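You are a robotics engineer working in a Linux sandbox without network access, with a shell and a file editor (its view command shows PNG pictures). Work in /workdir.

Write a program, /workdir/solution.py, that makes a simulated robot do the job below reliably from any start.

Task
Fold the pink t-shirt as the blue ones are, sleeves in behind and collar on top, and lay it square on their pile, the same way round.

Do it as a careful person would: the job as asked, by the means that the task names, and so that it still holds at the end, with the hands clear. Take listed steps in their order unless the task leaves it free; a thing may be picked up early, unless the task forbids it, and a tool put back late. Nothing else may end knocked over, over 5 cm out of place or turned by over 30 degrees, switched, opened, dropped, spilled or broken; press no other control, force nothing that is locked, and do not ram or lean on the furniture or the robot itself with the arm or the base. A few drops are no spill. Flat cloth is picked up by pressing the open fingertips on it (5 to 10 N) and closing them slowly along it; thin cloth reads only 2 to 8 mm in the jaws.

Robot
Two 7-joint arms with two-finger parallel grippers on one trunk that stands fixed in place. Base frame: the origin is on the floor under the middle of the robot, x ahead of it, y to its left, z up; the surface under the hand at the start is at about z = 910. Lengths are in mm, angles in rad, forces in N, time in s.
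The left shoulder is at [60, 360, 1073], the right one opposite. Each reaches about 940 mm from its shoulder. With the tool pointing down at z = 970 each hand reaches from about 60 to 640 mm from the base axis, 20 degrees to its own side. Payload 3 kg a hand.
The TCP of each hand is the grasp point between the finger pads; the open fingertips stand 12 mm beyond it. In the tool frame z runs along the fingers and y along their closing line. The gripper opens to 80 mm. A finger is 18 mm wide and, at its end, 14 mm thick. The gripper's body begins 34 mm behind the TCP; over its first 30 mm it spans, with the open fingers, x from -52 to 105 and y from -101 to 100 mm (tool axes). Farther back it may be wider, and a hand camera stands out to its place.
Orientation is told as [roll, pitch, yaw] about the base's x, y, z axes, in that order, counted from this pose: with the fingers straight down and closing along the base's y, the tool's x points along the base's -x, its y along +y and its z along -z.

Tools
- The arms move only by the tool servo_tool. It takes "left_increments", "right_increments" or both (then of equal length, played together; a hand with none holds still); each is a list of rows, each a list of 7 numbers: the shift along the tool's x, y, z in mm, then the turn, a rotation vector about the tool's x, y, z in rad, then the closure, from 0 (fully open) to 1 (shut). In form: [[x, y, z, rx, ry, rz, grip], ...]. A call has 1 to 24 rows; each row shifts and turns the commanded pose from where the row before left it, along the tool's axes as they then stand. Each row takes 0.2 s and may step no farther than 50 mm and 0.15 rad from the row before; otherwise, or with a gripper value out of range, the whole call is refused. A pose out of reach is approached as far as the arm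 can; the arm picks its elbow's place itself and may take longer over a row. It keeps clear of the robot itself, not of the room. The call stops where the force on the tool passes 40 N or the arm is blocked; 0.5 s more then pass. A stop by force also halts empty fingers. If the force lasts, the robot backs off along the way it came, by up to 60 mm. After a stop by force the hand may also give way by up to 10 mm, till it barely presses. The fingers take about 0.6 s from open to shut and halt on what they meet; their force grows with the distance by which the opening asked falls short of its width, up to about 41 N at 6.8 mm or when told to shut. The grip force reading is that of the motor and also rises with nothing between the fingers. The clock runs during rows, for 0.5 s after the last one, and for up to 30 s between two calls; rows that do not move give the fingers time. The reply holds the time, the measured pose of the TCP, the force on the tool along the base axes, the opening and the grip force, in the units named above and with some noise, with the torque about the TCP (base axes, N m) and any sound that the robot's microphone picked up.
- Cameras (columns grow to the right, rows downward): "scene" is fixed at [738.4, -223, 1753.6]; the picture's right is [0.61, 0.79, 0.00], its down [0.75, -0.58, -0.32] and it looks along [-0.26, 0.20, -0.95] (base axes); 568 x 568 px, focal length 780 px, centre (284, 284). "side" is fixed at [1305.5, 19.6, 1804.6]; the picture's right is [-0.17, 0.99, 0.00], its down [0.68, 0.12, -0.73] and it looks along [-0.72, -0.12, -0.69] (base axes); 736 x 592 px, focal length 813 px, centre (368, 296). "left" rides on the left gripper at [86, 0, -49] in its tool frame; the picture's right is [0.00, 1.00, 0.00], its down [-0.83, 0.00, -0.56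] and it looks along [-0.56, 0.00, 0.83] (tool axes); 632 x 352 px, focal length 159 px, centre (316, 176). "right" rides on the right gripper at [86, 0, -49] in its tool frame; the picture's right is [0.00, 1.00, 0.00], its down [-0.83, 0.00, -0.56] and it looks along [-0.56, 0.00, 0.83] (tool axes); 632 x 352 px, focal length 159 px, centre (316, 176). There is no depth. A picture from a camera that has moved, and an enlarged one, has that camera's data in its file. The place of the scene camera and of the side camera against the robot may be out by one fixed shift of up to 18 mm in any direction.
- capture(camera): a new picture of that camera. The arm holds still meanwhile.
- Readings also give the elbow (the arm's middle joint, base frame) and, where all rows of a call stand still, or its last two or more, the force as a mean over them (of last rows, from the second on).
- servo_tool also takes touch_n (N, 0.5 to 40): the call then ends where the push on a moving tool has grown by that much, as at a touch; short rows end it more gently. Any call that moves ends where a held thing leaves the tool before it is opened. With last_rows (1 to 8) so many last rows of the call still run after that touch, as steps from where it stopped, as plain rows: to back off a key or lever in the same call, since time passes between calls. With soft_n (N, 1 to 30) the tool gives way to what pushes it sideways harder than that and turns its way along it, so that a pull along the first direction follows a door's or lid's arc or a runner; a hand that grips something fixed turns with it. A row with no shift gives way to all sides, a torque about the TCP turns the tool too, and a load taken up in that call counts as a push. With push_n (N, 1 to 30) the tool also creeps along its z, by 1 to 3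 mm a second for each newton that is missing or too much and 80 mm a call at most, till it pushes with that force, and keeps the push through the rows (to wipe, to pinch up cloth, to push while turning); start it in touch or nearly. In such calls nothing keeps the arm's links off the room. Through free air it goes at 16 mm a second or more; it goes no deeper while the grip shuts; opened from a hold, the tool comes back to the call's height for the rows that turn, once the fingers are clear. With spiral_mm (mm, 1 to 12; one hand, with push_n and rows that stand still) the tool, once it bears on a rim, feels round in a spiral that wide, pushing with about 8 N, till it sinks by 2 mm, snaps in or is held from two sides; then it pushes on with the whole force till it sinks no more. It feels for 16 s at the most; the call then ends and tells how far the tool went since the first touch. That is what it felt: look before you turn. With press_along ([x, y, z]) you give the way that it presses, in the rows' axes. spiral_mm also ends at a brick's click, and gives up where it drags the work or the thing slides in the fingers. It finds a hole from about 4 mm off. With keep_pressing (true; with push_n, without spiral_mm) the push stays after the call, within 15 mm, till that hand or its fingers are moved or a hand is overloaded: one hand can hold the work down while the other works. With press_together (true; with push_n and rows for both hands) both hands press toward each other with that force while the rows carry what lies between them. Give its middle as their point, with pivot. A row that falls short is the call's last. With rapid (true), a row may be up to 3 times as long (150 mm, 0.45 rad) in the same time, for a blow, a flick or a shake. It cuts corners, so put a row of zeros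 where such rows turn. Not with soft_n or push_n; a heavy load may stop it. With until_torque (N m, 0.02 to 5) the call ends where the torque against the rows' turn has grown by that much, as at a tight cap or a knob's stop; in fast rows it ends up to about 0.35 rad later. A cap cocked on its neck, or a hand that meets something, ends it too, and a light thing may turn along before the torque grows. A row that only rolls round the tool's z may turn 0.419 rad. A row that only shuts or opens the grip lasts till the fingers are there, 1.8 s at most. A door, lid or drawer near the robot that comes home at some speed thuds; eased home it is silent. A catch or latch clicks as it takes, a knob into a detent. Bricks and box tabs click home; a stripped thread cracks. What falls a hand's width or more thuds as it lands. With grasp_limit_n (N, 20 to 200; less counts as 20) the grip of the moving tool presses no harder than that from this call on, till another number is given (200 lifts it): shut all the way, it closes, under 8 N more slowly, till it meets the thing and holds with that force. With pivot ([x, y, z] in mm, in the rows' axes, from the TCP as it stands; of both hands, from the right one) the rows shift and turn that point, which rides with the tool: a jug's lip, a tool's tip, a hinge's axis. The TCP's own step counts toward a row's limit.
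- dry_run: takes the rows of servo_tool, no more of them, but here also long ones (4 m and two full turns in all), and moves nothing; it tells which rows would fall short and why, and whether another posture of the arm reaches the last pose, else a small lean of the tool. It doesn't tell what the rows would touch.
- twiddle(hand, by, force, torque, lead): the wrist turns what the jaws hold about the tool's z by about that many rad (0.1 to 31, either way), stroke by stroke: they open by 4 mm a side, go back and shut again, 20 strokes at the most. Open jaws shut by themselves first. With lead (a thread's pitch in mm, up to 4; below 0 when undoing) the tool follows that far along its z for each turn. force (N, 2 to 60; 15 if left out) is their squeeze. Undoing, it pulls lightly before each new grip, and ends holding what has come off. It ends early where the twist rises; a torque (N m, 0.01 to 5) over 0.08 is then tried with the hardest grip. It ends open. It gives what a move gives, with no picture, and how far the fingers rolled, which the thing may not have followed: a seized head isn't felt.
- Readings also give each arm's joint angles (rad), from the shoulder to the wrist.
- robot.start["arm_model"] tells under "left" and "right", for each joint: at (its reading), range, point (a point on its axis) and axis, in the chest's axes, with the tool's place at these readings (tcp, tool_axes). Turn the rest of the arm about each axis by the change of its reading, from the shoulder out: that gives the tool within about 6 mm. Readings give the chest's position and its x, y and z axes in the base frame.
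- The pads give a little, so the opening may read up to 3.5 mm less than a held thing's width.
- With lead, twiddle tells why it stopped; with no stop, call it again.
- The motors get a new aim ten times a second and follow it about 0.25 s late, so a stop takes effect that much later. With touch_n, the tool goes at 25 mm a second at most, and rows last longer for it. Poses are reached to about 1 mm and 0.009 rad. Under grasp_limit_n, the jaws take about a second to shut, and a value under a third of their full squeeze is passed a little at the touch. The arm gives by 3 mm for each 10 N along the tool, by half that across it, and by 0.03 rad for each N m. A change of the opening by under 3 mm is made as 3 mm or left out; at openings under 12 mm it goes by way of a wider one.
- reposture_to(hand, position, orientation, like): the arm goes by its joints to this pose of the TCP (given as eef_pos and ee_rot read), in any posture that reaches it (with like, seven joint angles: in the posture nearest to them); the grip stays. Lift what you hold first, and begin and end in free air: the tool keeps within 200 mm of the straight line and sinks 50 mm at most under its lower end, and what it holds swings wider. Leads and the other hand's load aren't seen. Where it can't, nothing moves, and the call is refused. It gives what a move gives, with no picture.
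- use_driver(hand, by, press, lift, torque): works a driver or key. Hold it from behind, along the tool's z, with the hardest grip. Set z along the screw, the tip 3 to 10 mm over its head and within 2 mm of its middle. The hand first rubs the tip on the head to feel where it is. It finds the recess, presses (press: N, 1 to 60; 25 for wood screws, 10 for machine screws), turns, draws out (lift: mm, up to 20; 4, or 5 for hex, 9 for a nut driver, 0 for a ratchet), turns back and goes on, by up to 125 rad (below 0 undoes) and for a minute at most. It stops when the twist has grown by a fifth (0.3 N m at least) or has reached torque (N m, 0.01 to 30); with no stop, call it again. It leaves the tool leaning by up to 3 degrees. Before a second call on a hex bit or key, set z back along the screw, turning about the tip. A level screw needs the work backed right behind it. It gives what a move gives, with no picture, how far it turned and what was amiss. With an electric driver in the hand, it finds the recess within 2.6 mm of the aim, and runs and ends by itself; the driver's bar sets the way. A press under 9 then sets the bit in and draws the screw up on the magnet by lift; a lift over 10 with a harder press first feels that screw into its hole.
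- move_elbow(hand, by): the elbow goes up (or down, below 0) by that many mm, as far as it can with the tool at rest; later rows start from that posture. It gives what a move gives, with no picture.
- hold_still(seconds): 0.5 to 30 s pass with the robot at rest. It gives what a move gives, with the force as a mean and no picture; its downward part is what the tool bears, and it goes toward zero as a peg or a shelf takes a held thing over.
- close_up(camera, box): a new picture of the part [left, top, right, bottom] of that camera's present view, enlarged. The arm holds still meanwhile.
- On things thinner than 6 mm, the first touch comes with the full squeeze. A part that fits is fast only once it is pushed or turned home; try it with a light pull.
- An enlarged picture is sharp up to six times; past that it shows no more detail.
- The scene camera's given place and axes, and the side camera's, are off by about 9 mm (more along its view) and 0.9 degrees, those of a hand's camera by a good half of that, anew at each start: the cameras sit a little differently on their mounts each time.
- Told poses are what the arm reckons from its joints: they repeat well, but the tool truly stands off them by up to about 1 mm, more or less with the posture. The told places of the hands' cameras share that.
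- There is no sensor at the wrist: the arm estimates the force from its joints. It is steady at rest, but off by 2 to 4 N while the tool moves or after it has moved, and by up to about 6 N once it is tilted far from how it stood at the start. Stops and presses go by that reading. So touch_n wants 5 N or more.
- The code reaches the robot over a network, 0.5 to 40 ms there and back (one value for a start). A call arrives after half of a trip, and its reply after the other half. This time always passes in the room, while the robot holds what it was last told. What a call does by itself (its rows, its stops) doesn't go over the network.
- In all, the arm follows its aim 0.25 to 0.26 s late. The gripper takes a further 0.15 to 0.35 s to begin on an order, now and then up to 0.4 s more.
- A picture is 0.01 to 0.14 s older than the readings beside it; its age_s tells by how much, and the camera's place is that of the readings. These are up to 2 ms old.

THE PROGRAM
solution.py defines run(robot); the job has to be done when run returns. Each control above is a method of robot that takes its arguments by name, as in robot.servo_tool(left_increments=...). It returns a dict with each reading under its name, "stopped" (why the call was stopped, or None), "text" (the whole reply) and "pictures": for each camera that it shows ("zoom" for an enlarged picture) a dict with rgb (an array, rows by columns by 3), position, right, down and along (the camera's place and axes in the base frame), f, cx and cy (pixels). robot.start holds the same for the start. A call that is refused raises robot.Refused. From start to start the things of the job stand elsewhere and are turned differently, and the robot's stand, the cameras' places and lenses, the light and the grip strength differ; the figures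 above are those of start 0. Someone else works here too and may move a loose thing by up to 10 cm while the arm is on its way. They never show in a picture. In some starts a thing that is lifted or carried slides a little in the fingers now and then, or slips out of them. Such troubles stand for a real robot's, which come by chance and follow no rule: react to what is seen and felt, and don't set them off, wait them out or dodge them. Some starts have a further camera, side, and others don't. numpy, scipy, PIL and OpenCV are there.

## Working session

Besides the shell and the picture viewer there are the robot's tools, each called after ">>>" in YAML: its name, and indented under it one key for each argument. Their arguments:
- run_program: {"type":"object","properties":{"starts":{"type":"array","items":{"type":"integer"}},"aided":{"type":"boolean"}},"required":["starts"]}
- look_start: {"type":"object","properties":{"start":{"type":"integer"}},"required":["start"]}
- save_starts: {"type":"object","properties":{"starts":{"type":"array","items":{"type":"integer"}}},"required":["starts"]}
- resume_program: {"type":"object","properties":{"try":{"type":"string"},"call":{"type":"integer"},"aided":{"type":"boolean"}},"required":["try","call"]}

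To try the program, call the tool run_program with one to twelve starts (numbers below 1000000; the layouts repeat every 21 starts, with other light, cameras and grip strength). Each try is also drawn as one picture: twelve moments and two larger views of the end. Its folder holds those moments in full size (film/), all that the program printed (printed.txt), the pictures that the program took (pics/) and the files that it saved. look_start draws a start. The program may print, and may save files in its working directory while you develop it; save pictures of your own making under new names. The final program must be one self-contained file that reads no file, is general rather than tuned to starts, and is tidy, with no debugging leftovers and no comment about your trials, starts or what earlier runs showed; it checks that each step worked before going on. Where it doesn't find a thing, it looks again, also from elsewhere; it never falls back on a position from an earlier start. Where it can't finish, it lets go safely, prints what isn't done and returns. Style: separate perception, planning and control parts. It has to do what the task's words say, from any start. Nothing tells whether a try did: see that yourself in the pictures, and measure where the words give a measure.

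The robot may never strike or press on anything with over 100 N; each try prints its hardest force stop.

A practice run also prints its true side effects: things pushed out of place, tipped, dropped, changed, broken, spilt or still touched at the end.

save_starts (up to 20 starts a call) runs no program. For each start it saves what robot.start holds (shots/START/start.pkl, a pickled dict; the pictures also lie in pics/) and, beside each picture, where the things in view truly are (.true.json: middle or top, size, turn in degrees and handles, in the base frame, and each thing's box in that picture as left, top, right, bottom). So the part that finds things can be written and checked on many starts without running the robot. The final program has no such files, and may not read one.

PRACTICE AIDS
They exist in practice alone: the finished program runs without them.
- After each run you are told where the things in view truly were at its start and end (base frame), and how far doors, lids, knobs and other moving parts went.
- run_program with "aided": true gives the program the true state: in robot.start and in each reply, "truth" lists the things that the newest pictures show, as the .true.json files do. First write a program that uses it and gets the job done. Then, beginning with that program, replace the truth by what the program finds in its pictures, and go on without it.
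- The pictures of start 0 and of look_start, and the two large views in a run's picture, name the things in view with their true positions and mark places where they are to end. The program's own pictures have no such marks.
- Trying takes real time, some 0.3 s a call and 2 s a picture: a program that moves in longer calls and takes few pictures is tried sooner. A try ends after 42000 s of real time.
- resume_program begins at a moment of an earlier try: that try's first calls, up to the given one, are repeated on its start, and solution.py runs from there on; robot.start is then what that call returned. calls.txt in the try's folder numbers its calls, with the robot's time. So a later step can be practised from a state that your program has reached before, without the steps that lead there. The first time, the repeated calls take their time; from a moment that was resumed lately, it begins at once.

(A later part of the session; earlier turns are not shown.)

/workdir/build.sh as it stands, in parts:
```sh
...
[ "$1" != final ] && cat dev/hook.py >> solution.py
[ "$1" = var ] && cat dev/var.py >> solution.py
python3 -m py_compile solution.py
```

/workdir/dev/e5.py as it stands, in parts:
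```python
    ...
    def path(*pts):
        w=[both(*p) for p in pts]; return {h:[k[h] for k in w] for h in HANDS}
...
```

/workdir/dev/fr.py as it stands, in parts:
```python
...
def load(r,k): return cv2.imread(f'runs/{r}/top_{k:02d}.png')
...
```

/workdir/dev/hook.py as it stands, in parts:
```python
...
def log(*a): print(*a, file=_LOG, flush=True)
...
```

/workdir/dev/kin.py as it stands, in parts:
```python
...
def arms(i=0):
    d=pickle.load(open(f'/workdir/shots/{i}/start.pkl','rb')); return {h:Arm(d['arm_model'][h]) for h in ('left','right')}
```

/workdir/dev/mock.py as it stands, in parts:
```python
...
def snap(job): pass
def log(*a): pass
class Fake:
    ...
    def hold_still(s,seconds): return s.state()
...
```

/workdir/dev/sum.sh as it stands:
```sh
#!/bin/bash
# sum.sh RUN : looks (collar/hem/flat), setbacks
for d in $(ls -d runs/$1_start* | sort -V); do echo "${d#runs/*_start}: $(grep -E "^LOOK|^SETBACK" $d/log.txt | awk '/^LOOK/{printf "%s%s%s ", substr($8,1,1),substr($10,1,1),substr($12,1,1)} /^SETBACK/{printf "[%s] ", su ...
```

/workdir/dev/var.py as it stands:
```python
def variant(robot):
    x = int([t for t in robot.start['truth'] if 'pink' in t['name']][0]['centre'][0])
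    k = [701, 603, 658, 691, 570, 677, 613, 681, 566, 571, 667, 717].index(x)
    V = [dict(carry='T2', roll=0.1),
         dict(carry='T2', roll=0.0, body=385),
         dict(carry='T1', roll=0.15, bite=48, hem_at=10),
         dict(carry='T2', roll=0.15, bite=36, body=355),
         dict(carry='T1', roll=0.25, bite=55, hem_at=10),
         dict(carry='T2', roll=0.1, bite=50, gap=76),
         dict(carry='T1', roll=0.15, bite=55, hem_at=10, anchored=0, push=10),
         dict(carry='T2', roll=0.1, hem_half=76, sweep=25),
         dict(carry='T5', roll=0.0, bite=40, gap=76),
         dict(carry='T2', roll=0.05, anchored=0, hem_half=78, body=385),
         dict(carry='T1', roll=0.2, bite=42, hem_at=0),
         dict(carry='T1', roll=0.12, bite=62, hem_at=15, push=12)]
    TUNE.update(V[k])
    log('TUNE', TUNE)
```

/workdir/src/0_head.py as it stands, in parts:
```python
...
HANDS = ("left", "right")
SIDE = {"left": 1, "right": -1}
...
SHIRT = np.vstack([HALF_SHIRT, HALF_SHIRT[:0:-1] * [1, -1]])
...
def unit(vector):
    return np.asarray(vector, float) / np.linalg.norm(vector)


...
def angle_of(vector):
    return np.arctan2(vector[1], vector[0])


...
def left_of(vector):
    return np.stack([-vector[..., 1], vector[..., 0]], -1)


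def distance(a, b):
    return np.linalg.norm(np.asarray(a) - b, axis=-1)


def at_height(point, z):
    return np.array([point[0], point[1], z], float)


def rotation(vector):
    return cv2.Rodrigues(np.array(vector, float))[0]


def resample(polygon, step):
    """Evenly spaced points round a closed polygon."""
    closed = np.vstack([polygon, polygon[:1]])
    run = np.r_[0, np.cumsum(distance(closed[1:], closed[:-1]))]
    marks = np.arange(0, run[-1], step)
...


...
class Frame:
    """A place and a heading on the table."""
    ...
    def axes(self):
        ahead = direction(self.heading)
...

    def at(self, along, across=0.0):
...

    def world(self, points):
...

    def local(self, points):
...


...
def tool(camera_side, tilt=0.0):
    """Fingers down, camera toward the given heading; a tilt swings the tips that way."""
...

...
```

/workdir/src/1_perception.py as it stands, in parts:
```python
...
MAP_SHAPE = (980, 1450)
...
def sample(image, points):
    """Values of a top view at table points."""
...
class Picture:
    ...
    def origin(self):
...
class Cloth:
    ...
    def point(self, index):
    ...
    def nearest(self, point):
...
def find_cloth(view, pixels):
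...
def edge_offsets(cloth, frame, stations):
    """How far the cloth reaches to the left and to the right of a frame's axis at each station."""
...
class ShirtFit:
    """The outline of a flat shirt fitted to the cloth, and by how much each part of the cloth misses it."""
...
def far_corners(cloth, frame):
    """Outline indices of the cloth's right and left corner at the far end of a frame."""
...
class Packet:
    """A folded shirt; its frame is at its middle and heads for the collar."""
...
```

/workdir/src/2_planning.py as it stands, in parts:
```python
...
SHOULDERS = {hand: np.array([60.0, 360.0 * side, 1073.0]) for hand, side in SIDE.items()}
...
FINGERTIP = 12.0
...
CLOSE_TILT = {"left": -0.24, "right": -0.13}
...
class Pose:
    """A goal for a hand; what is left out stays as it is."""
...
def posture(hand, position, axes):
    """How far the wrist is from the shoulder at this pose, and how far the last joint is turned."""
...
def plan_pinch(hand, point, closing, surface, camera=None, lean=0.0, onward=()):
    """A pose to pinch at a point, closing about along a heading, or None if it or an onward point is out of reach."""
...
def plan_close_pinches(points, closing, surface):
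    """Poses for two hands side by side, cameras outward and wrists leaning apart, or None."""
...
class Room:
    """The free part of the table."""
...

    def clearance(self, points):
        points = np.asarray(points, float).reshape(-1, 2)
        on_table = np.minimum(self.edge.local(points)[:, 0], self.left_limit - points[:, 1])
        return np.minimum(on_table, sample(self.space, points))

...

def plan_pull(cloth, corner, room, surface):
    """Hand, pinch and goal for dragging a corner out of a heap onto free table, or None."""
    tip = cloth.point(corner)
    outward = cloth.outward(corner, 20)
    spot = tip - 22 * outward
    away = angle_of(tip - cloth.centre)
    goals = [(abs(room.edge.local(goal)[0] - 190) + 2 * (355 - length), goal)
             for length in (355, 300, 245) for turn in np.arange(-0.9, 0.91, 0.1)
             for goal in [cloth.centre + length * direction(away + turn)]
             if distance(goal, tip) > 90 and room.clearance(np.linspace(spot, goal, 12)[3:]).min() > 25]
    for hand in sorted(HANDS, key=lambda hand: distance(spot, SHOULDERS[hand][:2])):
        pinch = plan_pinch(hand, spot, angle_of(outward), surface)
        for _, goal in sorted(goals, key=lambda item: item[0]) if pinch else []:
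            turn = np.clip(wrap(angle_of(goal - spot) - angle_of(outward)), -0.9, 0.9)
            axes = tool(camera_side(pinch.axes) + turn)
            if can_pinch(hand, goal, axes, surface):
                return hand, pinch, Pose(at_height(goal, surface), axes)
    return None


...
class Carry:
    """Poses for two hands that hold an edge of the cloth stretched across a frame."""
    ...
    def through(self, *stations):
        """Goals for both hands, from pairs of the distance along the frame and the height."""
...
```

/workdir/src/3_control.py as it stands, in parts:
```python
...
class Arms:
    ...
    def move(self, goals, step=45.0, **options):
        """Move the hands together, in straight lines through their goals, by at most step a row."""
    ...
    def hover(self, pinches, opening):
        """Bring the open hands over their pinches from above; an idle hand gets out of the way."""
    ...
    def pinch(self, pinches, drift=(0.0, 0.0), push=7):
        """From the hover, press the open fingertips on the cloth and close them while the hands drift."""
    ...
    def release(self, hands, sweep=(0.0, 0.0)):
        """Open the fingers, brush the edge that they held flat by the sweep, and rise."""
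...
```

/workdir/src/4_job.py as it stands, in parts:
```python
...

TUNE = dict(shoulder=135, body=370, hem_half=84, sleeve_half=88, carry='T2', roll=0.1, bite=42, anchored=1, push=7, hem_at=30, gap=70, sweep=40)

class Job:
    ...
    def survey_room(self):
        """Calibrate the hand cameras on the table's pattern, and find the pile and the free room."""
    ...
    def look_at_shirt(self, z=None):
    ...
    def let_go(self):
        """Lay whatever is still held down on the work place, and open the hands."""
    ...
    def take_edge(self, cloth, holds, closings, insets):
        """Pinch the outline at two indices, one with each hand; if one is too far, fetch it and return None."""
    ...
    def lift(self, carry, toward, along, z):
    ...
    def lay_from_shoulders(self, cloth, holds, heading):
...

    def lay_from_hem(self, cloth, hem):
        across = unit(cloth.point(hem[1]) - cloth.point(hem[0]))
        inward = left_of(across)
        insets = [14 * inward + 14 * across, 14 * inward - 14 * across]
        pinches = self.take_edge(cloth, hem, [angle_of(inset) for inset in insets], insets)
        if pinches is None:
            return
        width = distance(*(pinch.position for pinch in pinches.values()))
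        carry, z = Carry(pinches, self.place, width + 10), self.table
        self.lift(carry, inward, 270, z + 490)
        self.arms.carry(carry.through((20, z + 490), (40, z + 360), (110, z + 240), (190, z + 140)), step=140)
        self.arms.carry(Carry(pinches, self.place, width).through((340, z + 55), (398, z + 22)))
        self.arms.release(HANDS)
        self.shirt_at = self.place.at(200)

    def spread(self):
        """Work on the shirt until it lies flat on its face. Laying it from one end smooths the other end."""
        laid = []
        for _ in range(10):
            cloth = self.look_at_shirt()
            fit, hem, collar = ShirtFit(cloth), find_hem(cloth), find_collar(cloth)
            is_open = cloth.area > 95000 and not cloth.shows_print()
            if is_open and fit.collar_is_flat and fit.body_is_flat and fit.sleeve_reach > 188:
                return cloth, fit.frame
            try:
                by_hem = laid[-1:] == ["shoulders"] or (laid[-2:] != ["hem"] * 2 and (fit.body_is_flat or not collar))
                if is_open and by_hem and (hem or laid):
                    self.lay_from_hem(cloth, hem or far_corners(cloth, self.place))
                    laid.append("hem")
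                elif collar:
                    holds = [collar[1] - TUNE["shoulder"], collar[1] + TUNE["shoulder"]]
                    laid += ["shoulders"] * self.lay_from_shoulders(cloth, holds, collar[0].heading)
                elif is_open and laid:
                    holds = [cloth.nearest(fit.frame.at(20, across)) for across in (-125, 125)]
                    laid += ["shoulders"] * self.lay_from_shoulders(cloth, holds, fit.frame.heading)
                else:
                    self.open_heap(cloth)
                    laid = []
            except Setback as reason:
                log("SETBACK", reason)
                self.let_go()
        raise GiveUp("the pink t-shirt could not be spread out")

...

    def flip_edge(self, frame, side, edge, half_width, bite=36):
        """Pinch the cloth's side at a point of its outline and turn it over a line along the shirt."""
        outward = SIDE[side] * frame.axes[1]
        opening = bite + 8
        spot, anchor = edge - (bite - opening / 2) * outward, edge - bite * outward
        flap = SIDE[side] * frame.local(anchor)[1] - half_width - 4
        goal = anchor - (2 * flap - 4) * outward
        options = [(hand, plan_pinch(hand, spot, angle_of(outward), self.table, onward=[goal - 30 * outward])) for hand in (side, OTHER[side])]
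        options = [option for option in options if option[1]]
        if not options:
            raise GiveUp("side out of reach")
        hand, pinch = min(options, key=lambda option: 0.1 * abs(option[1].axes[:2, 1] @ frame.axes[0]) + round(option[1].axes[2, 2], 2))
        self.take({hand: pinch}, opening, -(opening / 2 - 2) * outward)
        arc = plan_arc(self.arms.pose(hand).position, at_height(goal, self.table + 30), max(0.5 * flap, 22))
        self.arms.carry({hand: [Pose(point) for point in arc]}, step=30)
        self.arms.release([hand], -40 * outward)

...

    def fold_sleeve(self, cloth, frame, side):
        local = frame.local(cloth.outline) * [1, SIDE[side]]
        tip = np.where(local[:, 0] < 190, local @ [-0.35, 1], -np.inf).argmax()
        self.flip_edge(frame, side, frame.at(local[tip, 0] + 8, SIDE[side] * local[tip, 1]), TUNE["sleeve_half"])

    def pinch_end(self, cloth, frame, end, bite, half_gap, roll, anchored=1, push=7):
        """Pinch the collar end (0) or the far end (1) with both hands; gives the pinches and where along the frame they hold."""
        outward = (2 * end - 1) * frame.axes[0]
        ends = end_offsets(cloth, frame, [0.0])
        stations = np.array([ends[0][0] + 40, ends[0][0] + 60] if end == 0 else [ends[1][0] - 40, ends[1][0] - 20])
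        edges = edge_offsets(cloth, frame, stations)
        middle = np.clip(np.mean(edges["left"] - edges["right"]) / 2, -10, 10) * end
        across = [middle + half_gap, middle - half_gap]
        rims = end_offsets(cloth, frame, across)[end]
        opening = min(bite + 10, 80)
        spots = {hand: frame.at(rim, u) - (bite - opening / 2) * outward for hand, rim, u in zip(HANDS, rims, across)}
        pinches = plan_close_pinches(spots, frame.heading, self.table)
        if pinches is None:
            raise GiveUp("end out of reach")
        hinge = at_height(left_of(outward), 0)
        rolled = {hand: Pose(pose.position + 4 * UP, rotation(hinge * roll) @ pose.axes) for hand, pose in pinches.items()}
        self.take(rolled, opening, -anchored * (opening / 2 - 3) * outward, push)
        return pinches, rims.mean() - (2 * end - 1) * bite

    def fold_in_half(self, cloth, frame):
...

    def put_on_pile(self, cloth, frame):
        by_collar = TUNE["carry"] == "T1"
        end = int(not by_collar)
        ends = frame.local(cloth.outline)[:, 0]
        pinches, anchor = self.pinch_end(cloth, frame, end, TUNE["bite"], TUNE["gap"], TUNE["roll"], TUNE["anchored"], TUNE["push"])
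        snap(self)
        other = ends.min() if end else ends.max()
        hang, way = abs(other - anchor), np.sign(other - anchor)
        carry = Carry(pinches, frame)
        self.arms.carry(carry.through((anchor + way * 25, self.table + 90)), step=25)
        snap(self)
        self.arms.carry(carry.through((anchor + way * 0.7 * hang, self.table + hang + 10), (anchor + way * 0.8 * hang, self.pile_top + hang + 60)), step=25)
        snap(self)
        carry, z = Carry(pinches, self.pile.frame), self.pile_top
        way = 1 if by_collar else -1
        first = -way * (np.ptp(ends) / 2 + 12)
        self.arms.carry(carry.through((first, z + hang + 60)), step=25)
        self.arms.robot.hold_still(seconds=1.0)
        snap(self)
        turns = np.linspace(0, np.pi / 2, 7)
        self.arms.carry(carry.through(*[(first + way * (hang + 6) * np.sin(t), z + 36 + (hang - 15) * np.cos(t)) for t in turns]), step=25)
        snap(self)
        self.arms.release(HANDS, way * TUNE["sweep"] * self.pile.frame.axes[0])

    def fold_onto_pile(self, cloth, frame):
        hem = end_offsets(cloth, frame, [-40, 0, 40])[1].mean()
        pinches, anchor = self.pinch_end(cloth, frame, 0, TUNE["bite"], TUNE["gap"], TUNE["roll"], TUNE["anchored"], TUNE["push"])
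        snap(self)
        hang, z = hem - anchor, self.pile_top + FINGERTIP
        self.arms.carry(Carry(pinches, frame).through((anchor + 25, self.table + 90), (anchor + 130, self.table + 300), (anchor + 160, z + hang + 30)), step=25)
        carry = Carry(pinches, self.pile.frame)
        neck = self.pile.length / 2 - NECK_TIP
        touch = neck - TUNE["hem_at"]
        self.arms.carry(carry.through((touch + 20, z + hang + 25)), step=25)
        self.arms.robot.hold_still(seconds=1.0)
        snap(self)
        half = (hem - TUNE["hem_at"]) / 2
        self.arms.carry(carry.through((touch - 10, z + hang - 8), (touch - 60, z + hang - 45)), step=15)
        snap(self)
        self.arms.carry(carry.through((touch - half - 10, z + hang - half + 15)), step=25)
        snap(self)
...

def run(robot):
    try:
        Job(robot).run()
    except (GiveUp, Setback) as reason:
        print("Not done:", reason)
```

View /workdir/tmp/a.png

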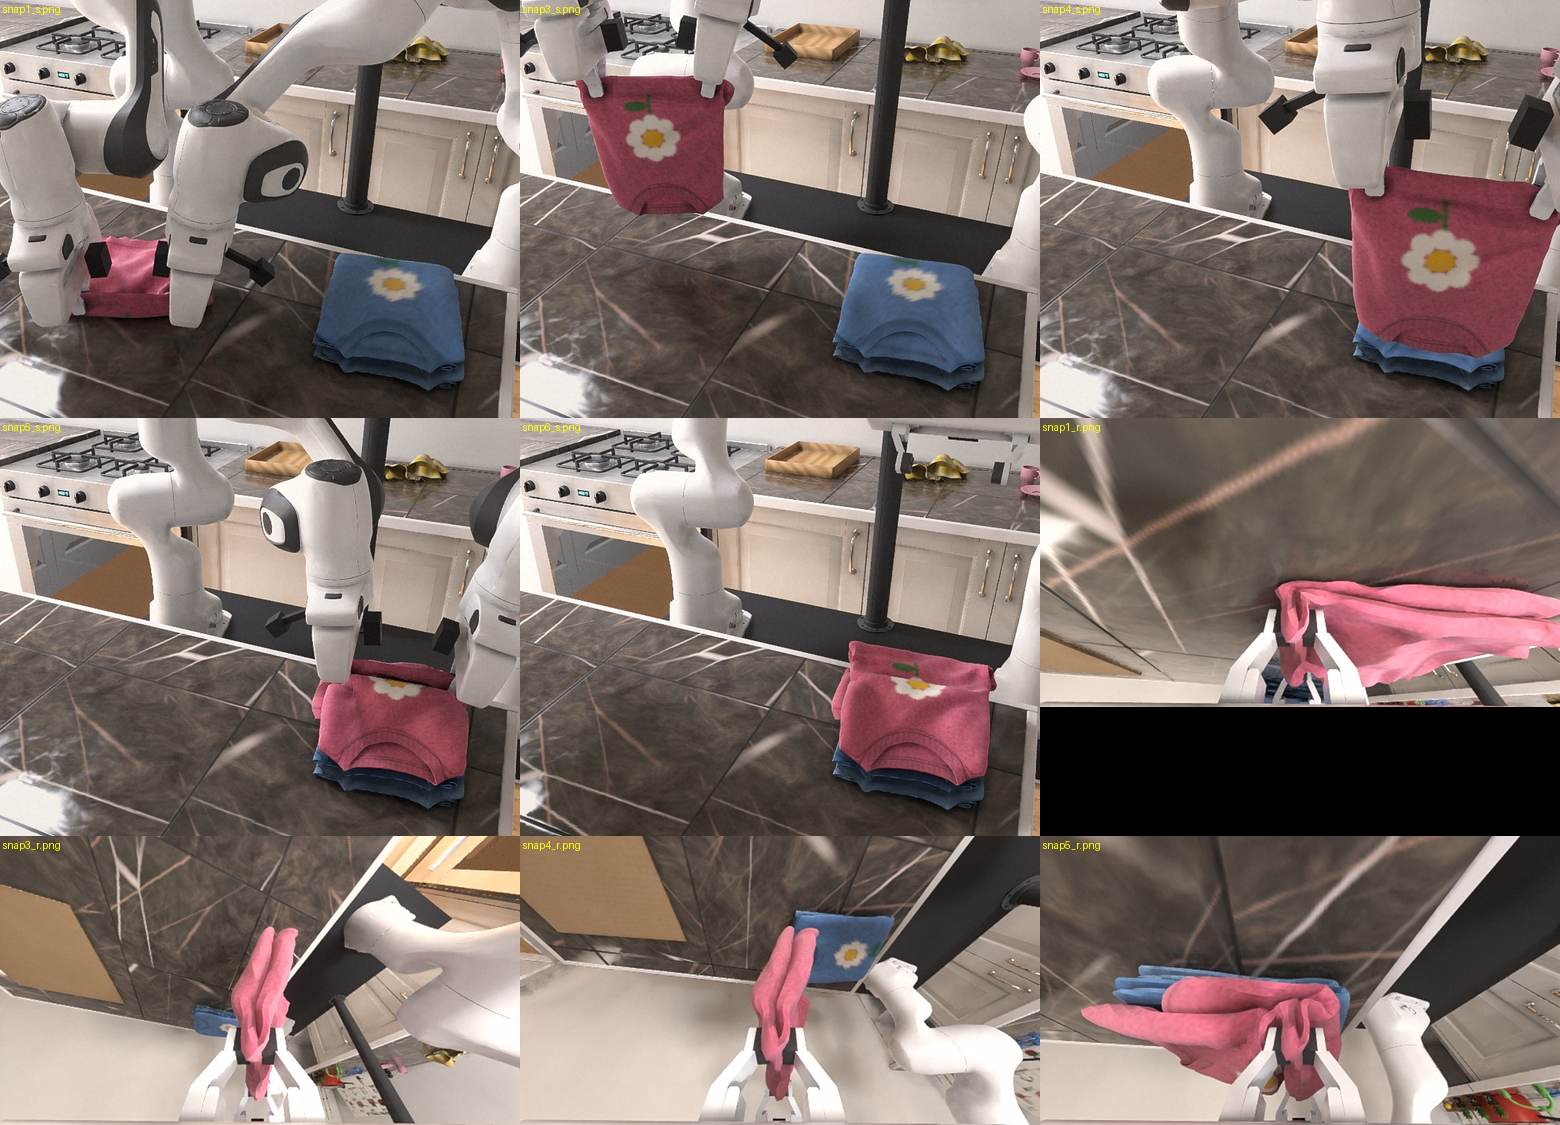

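```bash
cd /workdir && dev/sum.sh 016; grep LOOK runs/016_start6/log.txt runs/016_start4/log.txt | cut -c9-175; python3 dev/seq.py 240 6 640 runs/016_start6/top_{01,02,03,04,05,06,07,08,09,10}.png runs/016_start4/top_{02,03,04,05,06,07,08,09}.png
```

```text
0: FFF TFF TFF FTF TTT TFF TFF FFF  0 
1: FFF TFF FTF TFT TFF TFF FFF  0 
2: FFF TFF TFF [a move was stopped: stopped in row 7 (] TFF FTF TTT TFF TFF FFF FFF  0 
3: FFF TFF TFF FTF TFT TFF TFF FFF  0 
4: FFF TFF FTF FTF FTF FTF FTF TTT TFF TFF TFF FFF  0 
5: FFF TFF TFF FTF TTT TFF TFF FFF  0 
6: FFF TFF FTF FFF FFF FTF FTF FTF FTF FTF  0 Not done: the pink t-shirt could not be spread out
8: FFF TFF TFF FTF TTF TTT TFF TFF FFF  0 
9: FFF TFF FTF TTT TFF TFF TFF TFF  0 
10: FFF TFF FTF TTT TFF TFF FFF  0 
11: FFF TFF FTF TFF TFF TTT TFF TFF TFF FFF  0 
18: FFF TFF TFF FTF TTT TFF TFF  0 Not done: end out of reach
_start6/log.txt:LOOK 1 call 16 area 29741 collar False hem False flat False {'collar': 0, 'side': 0, 'corner': 0, 'hem': 0} -inf (0.2, 1033.0)
_start6/log.txt:LOOK 2 call 26 area 58705 collar True hem False flat False {'collar': 414, 'side': 494, 'corner': 0, 'hem': 0} -inf (0.39, 976.0)
_start6/log.txt:LOOK 3 call 38 area 103181 collar False hem True flat False {'collar': 107, 'side': 24, 'corner': 17, 'hem': 5} 163.0 (0.68, 947.0)
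_start6/log.txt:LOOK 4 call 54 area 137104 collar False hem False flat False {'collar': 34, 'side': 2, 'corner': 12, 'hem': 8} 230.0 (0.9, 949.0)
_start6/log.txt:LOOK 5 call 70 area 124100 collar False hem False flat False {'collar': 70, 'side': 8, 'corner': 8, 'hem': 5} 207.0 (0.81, 952.0)
_start6/log.txt:LOOK 6 call 86 area 127275 collar False hem True flat False {'collar': 57, 'side': 5, 'corner': 4, 'hem': 5} 200.0 (0.84, 947.0)
_start6/log.txt:LOOK 7 call 102 area 140968 collar False hem True flat False {'collar': 34, 'side': 4, 'corner': 5, 'hem': 4} 238.0 (0.92, 944.0)
_start6/log.txt:LOOK 8 call 118 area 128876 collar False hem True flat False {'collar': 67, 'side': 2, 'corner': 12, 'hem': 3} 209.0 (0.85, 948.0)
_start6/log.txt:LOOK 9 call 134 area 127329 collar False hem True flat False {'collar': 55, 'side': 2, 'corner': 6, 'hem': 4} 179.0 (0.83, 948.0)
_start6/log.txt:LOOK 10 call 150 area 130090 collar False hem True flat False {'collar': 60, 'side': 4, 'corner': 9, 'hem': 5} 224.0 (0.85, 943.0)
_start4/log.txt:LOOK 1 call 18 area 29885 collar False hem False flat False {'collar': 97, 'side': 215, 'corner': 250, 'hem': 230} 62.0 (0.2, 1033.0)
_start4/log.txt:LOOK 2 call 28 area 61455 collar True hem False flat False {'collar': 711, 'side': 700, 'corner': 0, 'hem': 0} -inf (0.41, 977.0)
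_start4/log.txt:LOOK 3 call 40 area 112252 collar False hem True flat False {'collar': 45, 'side': 6, 'corner': 45, 'hem': 45} 184.0 (0.74, 952.0)
_start4/log.txt:LOOK 4 call 56 area 137058 collar False hem True flat False {'collar': 24, 'side': 3, 'corner': 4, 'hem': 7} 215.0 (0.89, 945.0)
_start4/log.txt:LOOK 5 call 72 area 121715 collar False hem True flat False {'collar': 79, 'side': 4, 'corner': 4, 'hem': 4} 192.0 (0.8, 948.0)
_start4/log.txt:LOOK 6 call 88 area 124077 collar False hem True flat False {'collar': 70, 'side': 2, 'corner': 6, 'hem': 5} 210.0 (0.82, 955.0)
_start4/log.txt:LOOK 7 call 104 area 144404 collar False hem True flat False {'collar': 17, 'side': 2, 'corner': 5, 'hem': 4} 233.0 (0.95, 936.0)
_start4/log.txt:LOOK 8 call 120 area 145097 collar True hem True flat True {'collar': 4, 'side': 3, 'corner': 7, 'hem': 2} 229.0 (0.95, 933.0)
_start4/log.txt:LOOK 9 call 137 area 120581 collar True hem False flat False {'collar': 22, 'side': 102, 'corner': 116, 'hem': 75} 193.0 (0.79, 939.0)
_start4/log.txt:LOOK 10 call 153 area 84480 collar True hem False flat False {'collar': 84, 'side': 113, 'corner': 125, 'hem': 84} 99.0 (0.57, 946.0)
_start4/log.txt:LOOK 11 call 163 area 42425 collar True hem False flat False {'collar': 0, 'side': 537, 'corner': 560, 'hem': 790} -inf (0.29, 951.0)
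_start4/log.txt:LOOK 12 call 192 area 39779 collar False hem False flat False {'collar': 33, 'side': 180, 'corner': 220, 'hem': 210} 94.0 (0.3, 998.0)
```

View /workdir/tmp/a.png

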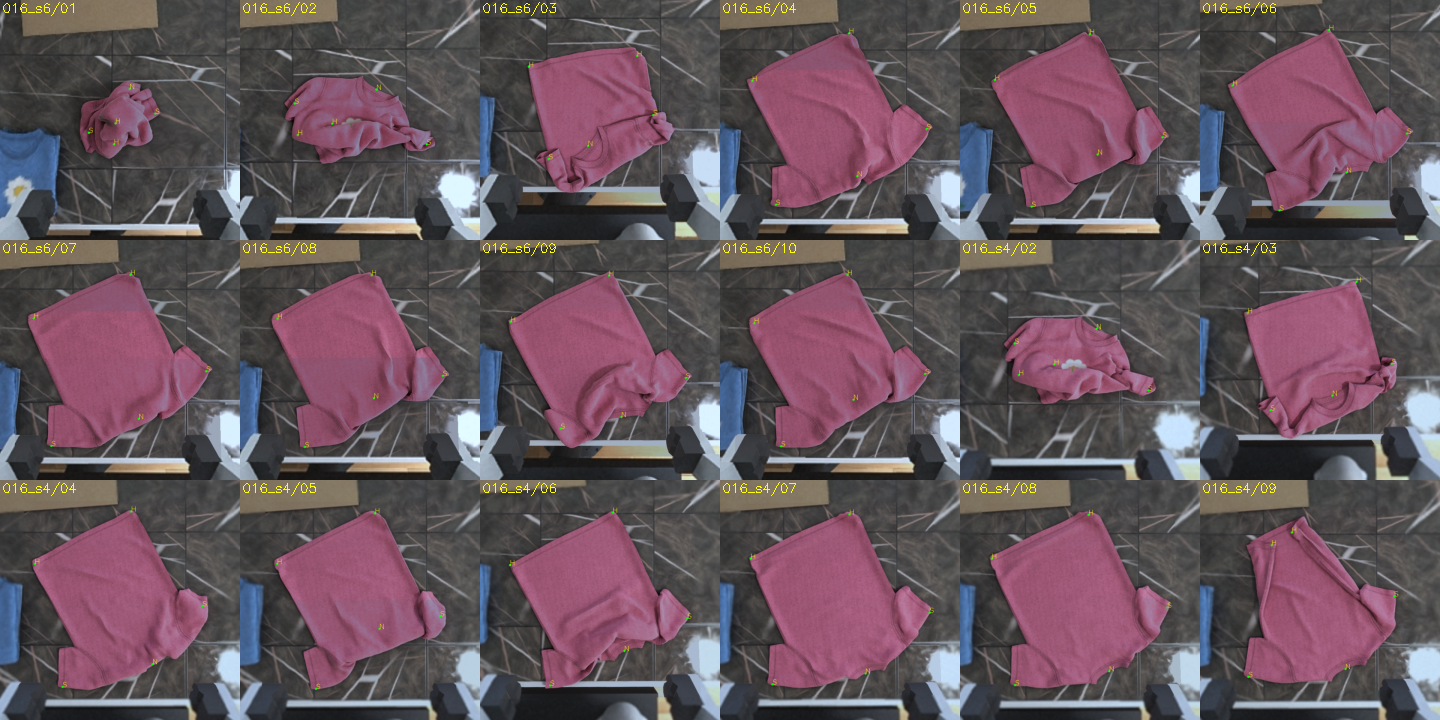

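```bash
cd /workdir && grep -h ROOM runs/016_start*/log.txt | sed -E 's/np.float64|array|Frame|origin=|heading=|Packet|frame=//g; s/([0-9]+\.[0-9]{2})[0-9]+/\1/g' | cut -c1-190; python3 - <<'E'
import pickle,glob,os
exec(''.join(open(f'src/{n}.py').read() for n in('0_head','1_perception','2_planning')))
import sys; sys.path.insert(0,'dev')
for s in (0,1,2,3,4,5,8,9,10,11,18):
    r=f'016_start{s}'
    k0=[int(l.split()[1]) for l in open(f'runs/{r}/log.txt') if l.startswith('LOOK') and 'flat True' in l][0]
    c=find_cloth(cv2.imread(f'runs/{r}/top_{k0:02d}.png')[...,::-1].astype('f4'),pink_pixels); F=ShirtFit(c).frame
    p=pickle.load(open(f'runs/{r}/top_{k0:02d}.pkl','rb')); P=Frame(*p['place'])
    m=[v for v in range(330,520,5) if plan_close_pinches({h:F.at(v,66*SIDE[h]) for h in HANDS},F.heading,910)]
    print(s,'off',P.local(F.origin).round(),round(F.heading-P.heading,2),'max v',max(m) if m else None,[int(distance(F.at(402,66*SIDE[h]),SHOULDERS[h][:2])) for h in HANDS])
E
```

```text
ROOM 908.54 942.54 ((([496.56,  97.69]), (0.11)), length=(223.63), width=180.5) edge (([330.12, 174.06]), (0.00)) place (([ 395.26, -339.37]), (0.49))
ROOM 910.87 943.87 ((([431.09, 200.96]), (-0.10)), length=(227.68), width=180.5) edge (([285.39 , 123.16]), (-5.55e-17)) place (([ 339.39, -210.       ]), (0.39))
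ROOM 909.33 944.33 ((([456.84, 304.32]), (-0.04)), length=(225.51), width=180.5) edge (([285.84, 219.63]), (-5.55e-17)) place (([ 333.84, -150.        ]), (0.39))
ROOM 910.23 942.23 ((([407.49, 304.96 ]), (0.02)), length=(228.62), width=181.0) edge (([281.17, 392.67]), (0.01)) place (([ 340.02, -148.93]), (0.39))
ROOM 910.45 944.45 ((([533.62, 205.81]), (0.04)), length=(221.69), width=179.5) edge (([378.52, 289.63]), (0.00)) place (([ 431.72, -229.49]), (0.39))
ROOM 908.89 943.89 ((([424.78, 167.68]), (0.02)), length=(227.13), width=182.0) edge (([287.56, 255.27]), (-5.55e-17)) place (([ 347.56, -230.        ]), (0.39))
ROOM 909.15 944.15 ((([458.84, 198.58]), (0.02)), length=(225.24), width=180.5) edge (([330.58, 285.30]), (0.00)) place (([ 383.63, -219.49]), (0.39))
ROOM 912.00 946.00 ((([497.88, 102.88]), (0.04)), length=(222.74), width=179.5) edge (([286.36 , 187.22]), (-5.55e-17)) place (([ 346.36, -340.       ]), (0.44))
ROOM 907.26 942.26 ((([436.65, 193.60 ]), (0.06)), length=(226.59), width=180.0) edge (([287.11, 276.58]), (-5.55e-17)) place (([ 335.11, -210.        ]), (0.39))
ROOM 908.88 943.88 ((([479.49, 158.22]), (0.01)), length=(224.58), width=183.0) edge (([336.64, 247.79]), (-5.55e-17)) place (([ 390.64, -260.        ]), (0.44))
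ROOM 913.78 947.78 ((([539.76, 155.35]), (-0.04)), length=(222.90), width=182.0) edge (([337.28,  69.52]), (-5.55e-17)) place (([ 385.28, -280.        ]), (0.39))
ROOM 911.70 945.70 ((([426.99 , 186.64]), (0.14)), length=(226.37), width=180.5) edge (([285.09, 259.84]), (-5.55e-17)) place (([ 363.09, -220.        ]), (0.39))
0 off [10.  0.] -0.01 max v 445 [804, 746]
1 off [ 24. -27.] 0.05 max v 470 [736, 745]
2 off [10. -6.] 0.01 max v 485 [740, 730]
3 off [ 11. -21.] 0.03 max v 440 [772, 771]
4 off [19. -7.] -0.0 max v 475 [791, 710]
5 off [ 6. -4.] 0.0 max v 495 [718, 721]
8 off [-29.  -6.] 0.03 max v 495 [769, 714]
9 off [11. -4.] 0.0 max v 465 [750, 748]
10 off [ 11. -14.] 0.02 max v 470 [695, 747]
11 off [-30.  -3.] 0.06 max v 505 [650, 716]
18 off [15. -2.] -0.0 max v 395 [819, 815]
```

```bash
cd /workdir
python3 - <<'E'
import re
s=open('src/4_job.py').read()
s=s.replace(s[s.index("TUNE = dict("):s.index("\n",s.index("TUNE = dict("))],
 "TUNE = dict(shoulder=135, body=370, hem_half=84, sleeve_half=88, roll=0.0, bite=40, hem_at=12, gap=76, sweep=30, lean=0.25, end=16, first=128,\n            lay=0, cuff=0.0, shift=0, iron=(12, 12), order='bsi', iron_to=35)")
a=s.index("    def lay_from_hem"); b=s.index("    def spread")
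s=s[:a]+'''    def lay_from_hem(self, cloth, hem, fling):
        across = unit(cloth.point(hem[1]) - cloth.point(hem[0]))
        inward = left_of(across)
        insets = [14 * inward + 14 * across, 14 * inward - 14 * across]
        pinches = self.take_edge(cloth, hem, [angle_of(inset) for inset in insets], insets)
        if pinches is None:
            return
        width = distance(*(pinch.position for pinch in pinches.values()))
        carry, z = Carry(pinches, self.place, width + 10), self.table
        self.lift(carry, inward, 270, z + 490)
        if fling:
            self.arms.carry(carry.through((20, z + 490), (40, z + 360), (110, z + 240), (190, z + 140)), step=140)
        else:
            self.arms.carry(carry.through((-80, z + 480)))
            self.arms.carry(carry.through((-40, z + 430), (80, z + 300), (200, z + 180)), step=75)
        self.arms.carry(Carry(pinches, self.place, width).through((330, z + 60), (388, z + 22)))
        self.arms.release(HANDS)
        self.shirt_at = self.place.at(200)

'''+s[b:]
s=s.replace('''                    self.lay_from_hem(cloth, hem or far_corners(cloth, self.place))
''','''                    self.lay_from_hem(cloth, hem or far_corners(cloth, self.place), laid.count("hem") % 2 == TUNE["lay"])
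''')
s=s.replace('''by_hem = laid[-1:] == ["shoulders"] or (laid[-2:] != ["hem"] * 2 and (fit.body_is_flat or not collar))''','''by_hem = laid[-1:] == ["shoulders"] or not collar or (laid[-2:] != ["hem"] * 2 and fit.body_is_flat)''')
s=s.replace('''                elif is_open and laid:
                    holds = [cloth.nearest(fit.frame.at(20, across)) for across in (-125, 125)]
                    laid += ["shoulders"] * self.lay_from_shoulders(cloth, holds, fit.frame.heading)
''','')
s=s.replace("def flip_edge(self, frame, side, edge, half_width, bite=36):","def flip_edge(self, frame, side, edge, half_width, bite=36, shift=0):")
s=s.replace("goal = anchor - (2 * flap - 4) * outward","goal = anchor - (2 * flap - 4) * outward + shift * frame.axes[0]")
a=s.index("    def fold_sleeve"); b=s.index("    def pinch_end")
s=s[:a]+'''    def fold_sleeve(self, cloth, frame, side):
        local = frame.local(cloth.outline) * [1, SIDE[side]]
        tip, low = (local[np.where(local[:, 0] < 190, local @ [slope, 1], -np.inf).argmax()] for slope in (-0.35, 0.9))
        along = tip[0] + 8 + TUNE["cuff"] * (low[0] - tip[0] - 16)
        reach = edge_offsets(cloth, frame, [along - 6, along])[side].max()
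        self.flip_edge(frame, side, frame.at(along, SIDE[side] * reach), TUNE["sleeve_half"], shift=TUNE["shift"])

    def brush_side(self, cloth, frame, side):
        reach = edge_offsets(cloth, frame, np.arange(200, 291, 10))[side].max()
        start, end = frame.at(245, SIDE[side] * (reach + 22)), frame.at(245, SIDE[side] * TUNE["iron_to"])
        pose = plan_pinch(side, start, frame.heading, self.table, onward=[end])
        self.arms.hover({side: pose}, 50)
        z = self.table + FINGERTIP + TUNE["iron"][side == "right"]
        self.arms.move({side: [Pose(at_height(start, z)), Pose(at_height(frame.at(245, SIDE[side] * 70), z + 2)), Pose(at_height(end, z + 6)), Pose(at_height(end, z + 70))]}, step=15)

'''+s[b:]
a=s.index("    def put_on_pile"); b=s.index("def run(robot)")
s=s[:a]+'''    def put_on_pile(self, cloth, frame):
        length = np.ptp(frame.local(cloth.outline)[:, 0])
        pinches, anchor = self.pinch_end(cloth, frame, 1, TUNE["bite"], TUNE["gap"], TUNE["roll"])
        snap(self)
        log("LENGTH", length)
        hang, z = length - 10, self.pile_top + 8
        self.arms.carry(Carry(pinches, frame).through((anchor - 20, self.table + 90), (anchor - 110, self.table + hang), (anchor - 130, z + hang + 30)), step=25)
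        carry = Carry(pinches, self.pile.frame)
        self.arms.carry(carry.through((TUNE["first"] + 10, z + hang + 25)), step=30)
        self.arms.robot.hold_still(seconds=0.5)
        snap(self)
        last = -length / 2 + TUNE["end"]
        goals = carry.through((TUNE["first"], z + hang + 5), (last, z + 32))
        hinge = at_height(left_of(self.pile.frame.axes[0]), 0)
        for route in goals.values():
            route[1].axes = rotation(-hinge * TUNE["lean"]) @ route[1].axes
        self.arms.carry(goals, step=20)
        snap(self)
        self.arms.release(HANDS, -TUNE["sweep"] * self.pile.frame.axes[0])

    def run(self):
        self.survey_room()
        cloth, frame = self.spread()
        for step in [dict(b=self.fold_body, s=self.fold_sleeve, i=self.brush_side)[k] for k in TUNE["order"]]:
            for side in HANDS:
                for _ in range(2):
                    try:
                        step(cloth, frame, side)
                        break
                    except Setback as reason:
                        log("SETBACK", reason)
                        self.let_go()
                        cloth = self.look_at_shirt()
            cloth = self.look_at_shirt()
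        self.fold_in_half(cloth, frame)
        cloth = self.look_at_shirt(self.table + 12)
        self.put_on_pile(cloth, frame)
        self.shirt_at = self.pile.frame.origin
        self.look_at_shirt(self.pile_top + 22)
        snap(self)


'''+s[b:]
open('src/4_job.py','w').write(s)
p=open('src/2_planning.py').read()
a=p.index("    def clearance"); b=p.index("def plan_pull")
p=p[:a]+'''    def clearance(self, points, overhang=0.0):
        points = np.asarray(points, float).reshape(-1, 2)
        on_table = np.minimum(self.edge.local(points)[:, 0] + overhang, self.left_limit - points[:, 1])
        return np.minimum(on_table, sample(self.space, points))

    def work_place(self):
        """Where the shirt is best laid out: clear of everything and within both hands' reach."""
        rim = resample(SHIRT, 25)
        needs = [("left", (410, 70), 775), ("right", (410, -70), 775), ("left", (20, 70), 770),
                 ("left", (400, 140), 830), ("right", (400, -140), 830)]
        places = []
        for heading, ahead, y in itertools.product(np.arange(0.2, 0.71, 0.05), range(24, 200, 6), range(-450, 60, 10)):
            frame = Frame(self.edge.at(ahead, y - self.edge.origin[1]), heading)
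            cramped = sum(weight * max(0.0, 14 - self.clearance(frame.world(rim), overhang).min())
                          for weight, overhang in ((4, 14), (1.5, 0)))
            far = max(distance(frame.world(place), SHOULDERS[hand][:2]) - reach for hand, place, reach in needs)
            places.append((cramped + max(2.5 * far, far, -30) + 60 * abs(heading - 0.4) + 0.05 * abs(y + 150), frame))
        return min(places, key=lambda place: place[0])[1]


'''+p[b:]
open('src/2_planning.py','w').write(p)
v=open('dev/var.py').read()
a=v.index("    V = ["); b=v.index("    TUNE.update")
v=v[:a]+'''    V = [dict(iron=(6, 10), lay=1, lean=0.0),
         dict(iron=(14, 18), lean=0.25, bite=32),
         dict(cuff=0.5, lay=1, lean=0.45, sweep=15),
         dict(cuff=1.0, lean=0.25, gap=68),
         dict(shift=-25, sleeve_half=82, lay=1, lean=0.25, sweep=10),
         dict(order='sbi', body=330, lean=0.45, sweep=0),
         dict(order='sbi', body=370, lay=1, lean=0.25, first=115),
         dict(order='sbi', body=350, cuff=0.5, lean=0.25, roll=0.1),
         dict(order='bis', iron=(8, 14), iron_to=45, lay=1, lean=0.25),
         dict(body=345, cuff=0.5, shift=-20, lean=0.3, first=140),
         dict(cuff=0.7, shift=-20, iron=(8, 16), iron_to=55, lay=1, lean=0.3),
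         dict(body=355, cuff=0.3, sleeve_half=82, iron=(10, 10), iron_to=55, lean=0.45)]
'''+v[b:]
open('dev/var.py','w').write(v)
E
sed -i 's/def log(\*a): pass/def log(*a): pass/' dev/mock.py
V=1 python3 dev/mock.py 016_start9 3,3,4,5,6,6,7,8 "lean=0.45" | tail -42 | cut -c1-150
python3 - <<'E'
import pickle,glob,os
exec(''.join(open(f'/workdir/src/{n}.py').read() for n in('0_head','1_perception','2_planning')))
for s,e in ((0,330),(4,286),(18,378),(18,392),(6,336),(8,337),(11,281)):
    p=pickle.load(open(f'/workdir/runs/016_start{s}/top_01.pkl','rb')); pile=Packet(Frame(*p['pile'][:2]),*p['pile'][2:])
    F=Room(Frame(np.array([e,0.]),0.),pile,np.zeros(MAP_SHAPE,bool)).work_place()
    m=[v for v in range(330,520,5) if plan_close_pinches({h:F.at(v,66*SIDE[h]) for h in HANDS},F.heading,910)]
    print(s,e,F.origin,round(F.heading,2),max(m))
E
```

```text
pinch take l [658  58 931] z[ 0.  0. -1.] r [ 429 -520 1250] z[ 0. -0. -1.]
take flip_edge l [658  58 926] z[ 0.  0. -1.] r [ 429 -520 1250] z[ 0. -0. -1.]
take flip_edge l [666  40 926] z[ 0.  0. -1.] r [ 429 -520 1250] z[ 0. -0. -1.]
carry flip_edge l [692 -22 941] z[ 0.  0. -1.] r [ 429 -520 1250] z[ 0. -0. -1.]
release flip_edge l [ 708  -58 1035] z[ 0.03 -0.02 -1.  ] r [ 429 -520 1250] z[ 0. -0. -1.]
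hover take l [ 430  340 1250] z[-0. -0. -1.] r [ 769 -203 1003] z[ 0.  0. -1.]
pinch take l [ 430  340 1250] z[-0. -0. -1.] r [ 769 -203  931] z[ 0.  0. -1.]
take flip_edge l [ 430  340 1250] z[-0. -0. -1.] r [ 769 -203  926] z[ 0.  0. -1.]
take flip_edge l [ 430  340 1250] z[-0. -0. -1.] r [ 762 -184  926] z[ 0.  0. -1.]
carry flip_edge l [ 430  340 1250] z[-0. -0. -1.] r [ 738 -131  941] z[ 0.  0. -1.]
release flip_edge l [ 430  340 1250] z[-0. -0. -1.] r [ 723  -94 1035] z[ 0.  0. -1.]
hover take l [ 404   40 1003] z[ 0. -0. -1.] r [ 429 -520 1250] z[-0.  0. -1.]
pinch take l [404  40 931] z[ 0. -0. -1.] r [ 429 -520 1250] z[-0.  0. -1.]
take flip_edge l [404  40 926] z[ 0. -0. -1.] r [ 429 -520 1250] z[-0.  0. -1.]
take flip_edge l [413  22 926] z[ 0. -0. -1.] r [ 429 -520 1250] z[-0.  0. -1.]
carry flip_edge l [ 499 -184  941] z[ 0. -0. -1.] r [ 429 -520 1250] z[-0.  0. -1.]
release flip_edge l [ 515 -221 1035] z[ 0. -0. -1.] r [ 429 -520 1250] z[-0.  0. -1.]
hover take l [ 429  339 1250] z[ 0. -0. -1.] r [ 554 -348 1003] z[-0.08 -0.04 -1.  ]
pinch take l [ 429  339 1250] z[ 0. -0. -1.] r [ 547 -350  931] z[-0.08 -0.04 -1.  ]
take flip_edge l [ 429  339 1250] z[ 0. -0. -1.] r [ 547 -350  926] z[-0.08 -0.04 -1.  ]
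take flip_edge l [ 429  339 1250] z[ 0. -0. -1.] r [ 540 -332  926] z[-0.08 -0.04 -1.  ]
carry flip_edge l [ 429  339 1250] z[ 0. -0. -1.] r [ 481 -196  941] z[-0.08 -0.04 -1.  ]
release flip_edge l [ 429  339 1250] z[ 0. -0. -1.] r [ 473 -156 1035] z[-0.08 -0.04 -1.  ]
hover brush_side l [ 550   -8 1003] z[ 0.  0. -1.] r [ 429 -520 1250] z[ 0. -0. -1.]
brush_side run l [ 585  -91 1005] z[ 0.  0. -1.] r [ 429 -520 1250] z[ 0. -0. -1.]
hover brush_side l [ 430  340 1250] z[ 0. -0. -1.] r [ 651 -244 1003] z[ 0. -0. -1.]
brush_side run l [ 430  340 1250] z[ 0. -0. -1.] r [ 613 -155 1005] z[ 0. -0. -1.]
hover take l [ 728   15 1005] z[-0.01 -0.23 -0.97] r [ 783 -135 1006] z[-0.15  0.1  -0.98]
pinch take l [727  -2 935] z[-0.01 -0.23 -0.97] r [ 772 -127  935] z[-0.15  0.1  -0.98]
take pinch_end l [727  -2 926] z[-0.01 -0.23 -0.97] r [ 772 -127  926] z[-0.15  0.1  -0.98]
take pinch_end l [707 -10 926] z[-0.01 -0.23 -0.97] r [ 752 -136  926] z[-0.15  0.1  -0.98]
carry fold_in_half l [ 399 -136  951] z[ 0.09 -0.22 -0.97] r [ 451 -258  951] z[-0.05  0.12 -0.99]
release fold_in_half l [ 359 -130 1042] z[ 0.09 -0.22 -0.97] r [ 423 -282 1044] z[-0.05  0.12 -0.99]
hover take l [ 527  -56 1006] z[ 0.07 -0.16 -0.98] r [ 595 -218 1007] z[-0.05  0.11 -0.99]
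pinch take l [533 -69 935] z[ 0.07 -0.16 -0.98] r [ 591 -209  935] z[-0.05  0.11 -0.99]
take pinch_end l [533 -69 926] z[ 0.07 -0.16 -0.98] r [ 591 -209  926] z[-0.05  0.11 -0.99]
take pinch_end l [512 -77 926] z[ 0.07 -0.16 -0.98] r [ 571 -219  926] z[-0.05  0.11 -0.99]
carry put_on_pile l [ 390 -129 1203] z[ 0.09 -0.22 -0.97] r [ 449 -269 1203] z[-0.05  0.12 -0.99]
carry put_on_pile l [ 552  281 1198] z[ 0.03 -0.24 -0.97] r [ 574  131 1198] z[ 0.    0.15 -0.99]
carry put_on_pile l [318 247 985] z[ 0.45 -0.18 -0.87] r [339  97 985] z[ 0.41  0.19 -0.89]
release put_on_pile l [ 247  259 1067] z[ 0.45 -0.18 -0.87] r [ 273   75 1069] z[ 0.41  0.19 -0.89]
lean=0.45 rows 472 out of reach [('left', (np.int64(200), np.int64(250), np.int64(1050)), 148), ('left', (np.int64(250), np.int64(200), np.int64(950))
0 330 [ 420. -390.] 0.65 445
4 286 [ 382. -400.] 0.65 490
18 378 [ 414. -230.] 0.4 430
18 392 [ 428. -230.] 0.4 415
6 336 [ 396. -280.] 0.5 450
8 337 [ 439. -370.] 0.7 425
11 281 [ 329. -150.] 0.4 490
```

```bash
cd /workdir && sed -i 's/+ 60 \* abs(heading - 0.4)/+ 200 * abs(heading - 0.42)/' src/2_planning.py && python3 - <<'E'
import pickle,glob,os
exec(''.join(open(f'/workdir/src/{n}.py').read() for n in('0_head','1_perception','2_planning')))
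for s,e in ((0,330),(4,286),(18,378),(18,392),(6,336),(8,337),(11,281)):
    p=pickle.load(open(f'/workdir/runs/016_start{s}/top_01.pkl','rb')); pile=Packet(Frame(*p['pile'][:2]),*p['pile'][2:])
    F=Room(Frame(np.array([e,0.]),0.),pile,np.zeros(MAP_SHAPE,bool)).work_place()
    m=[v for v in range(330,520,5) if plan_close_pinches({h:F.at(v,66*SIDE[h]) for h in HANDS},F.heading,910)]
    print(s,e,F.origin,round(F.heading,2),max(m))
for s in (0,1,2,3,4,5,6,8,9,10,11,18):
    p=pickle.load(open(f'/workdir/runs/016_start{s}/top_01.pkl','rb')); F=Frame(*p['pile'][:2]); hinge=at_height(left_of(F.axes[0]),0)
    print(s,F.origin.round(),[[int(posture(h,at_height(F.at(a,76*SIDE[h]),984),rotation(-hinge*l)@tool(F.heading+SIDE[h]*np.pi/2,CLOSE_TILT[h]))[0]) for l in(-.2,0,.25,.45)] for h,a in (('left',-98),('left',-128),('right',-98))])
p=pickle.load(open(glob.glob('/workdir/shots/*/start.pkl')[0],'rb')); print([np.round(j['range'],2) for j in p['arm_model']['left']['joints']] if 'joints' in p['arm_model']['left'] else p['arm_model']['left'].keys())
E
cat dev/kin.py | head -30
```

```text
0 330 [ 390. -340.] 0.5 465
4 286 [ 346. -340.] 0.45 500
18 378 [ 414. -230.] 0.4 430
18 392 [ 428. -230.] 0.4 415
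6 336 [ 390. -260.] 0.45 455
8 337 [ 379. -300.] 0.45 475
11 281 [ 329. -150.] 0.4 490
0 [497.  98.] [[325, 289, 245, 215], [301, 265, 222, 194], [453, 418, 377, 351]]
1 [431. 201.] [[272, 230, 175, 134], [246, 204, 150, 108], [480, 462, 443, 432]]
2 [425. 168.] [[254, 213, 162, 123], [228, 188, 138, 99], [452, 427, 399, 381]]
3 [459. 199.] [[280, 238, 185, 146], [254, 212, 159, 119], [495, 470, 441, 423]]
4 [498. 103.] [[331, 293, 246, 212], [305, 267, 221, 189], [454, 421, 384, 360]]
5 [437. 194.] [[257, 216, 164, 124], [232, 191, 139, 99], [479, 453, 424, 406]]
6 [479. 158.] [[305, 264, 213, 175], [278, 238, 186, 148], [478, 450, 419, 399]]
8 [540. 155.] [[369, 326, 274, 237], [341, 298, 246, 208], [514, 486, 455, 434]]
9 [427. 187.] [[241, 202, 152, 116], [216, 178, 130, 94], [471, 442, 408, 387]]
10 [457. 304.] [[297, 255, 203, 165], [271, 230, 179, 140], [578, 560, 540, 527]]
11 [407. 305.] [[246, 205, 153, 112], [222, 182, 133, 93], [555, 537, 516, 503]]
18 [534. 206.] [[346, 304, 252, 214], [319, 276, 224, 185], [548, 519, 485, 463]]
dict_keys(['at', 'range', 'point', 'axis', 'slides', 'tcp', 'tool_axes'])
import numpy as np, pickle
from scipy.spatial.transform import Rotation as Rot
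class Arm:
    def __init__(s, m, chest=np.array([0,0,1073.0])):
        s.at=np.array(m['at']); s.rng=np.array(m['range']); s.pt=np.array(m['point'])+chest; s.ax=np.array(m['axis']); s.ax/=np.linalg.norm(s.ax,axis=1)[:,None]
        s.tcp=np.array(m['tcp'])+chest; s.R=np.array(m['tool_axes']).T
    def fk(s,q):
        R=np.eye(3); t=np.zeros(3); P=[];A=[]
        for i in range(7):
            P.append(R@s.pt[i]+t); A.append(R@s.ax[i])
            Q=Rot.from_rotvec(s.ax[i]*(q[i]-s.at[i])).as_matrix()
            t=t+R@(s.pt[i]-Q@s.pt[i]); R=R@Q
        return R@s.tcp+t, R@s.R, np.array(P), np.array(A)
    def ik(s,p,R,q=None,it=60):
        q=s.at.copy() if q is None else q.copy()
        for _ in range(it):
            x,Q,P,A=s.fk(q); e=np.r_[(p-x),300*Rot.from_matrix(R@Q.T).as_rotvec()]
            if np.linalg.norm(e)<0.5: break
            J=np.vstack([np.cross(A,x-P).T,300*A.T])
            dq=J.T@np.linalg.solve(J@J.T+400*np.eye(6),e); dq*=min(1,0.3/np.abs(dq).max())
            q=np.clip(q+dq,s.rng[:,0],s.rng[:,1])
        return q,np.linalg.norm(e)
def arms(i=0):
    d=pickle.load(open(f'/workdir/shots/{i}/start.pkl','rb')); return {h:Arm(d['arm_model'][h]) for h in ('left','right')}
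```

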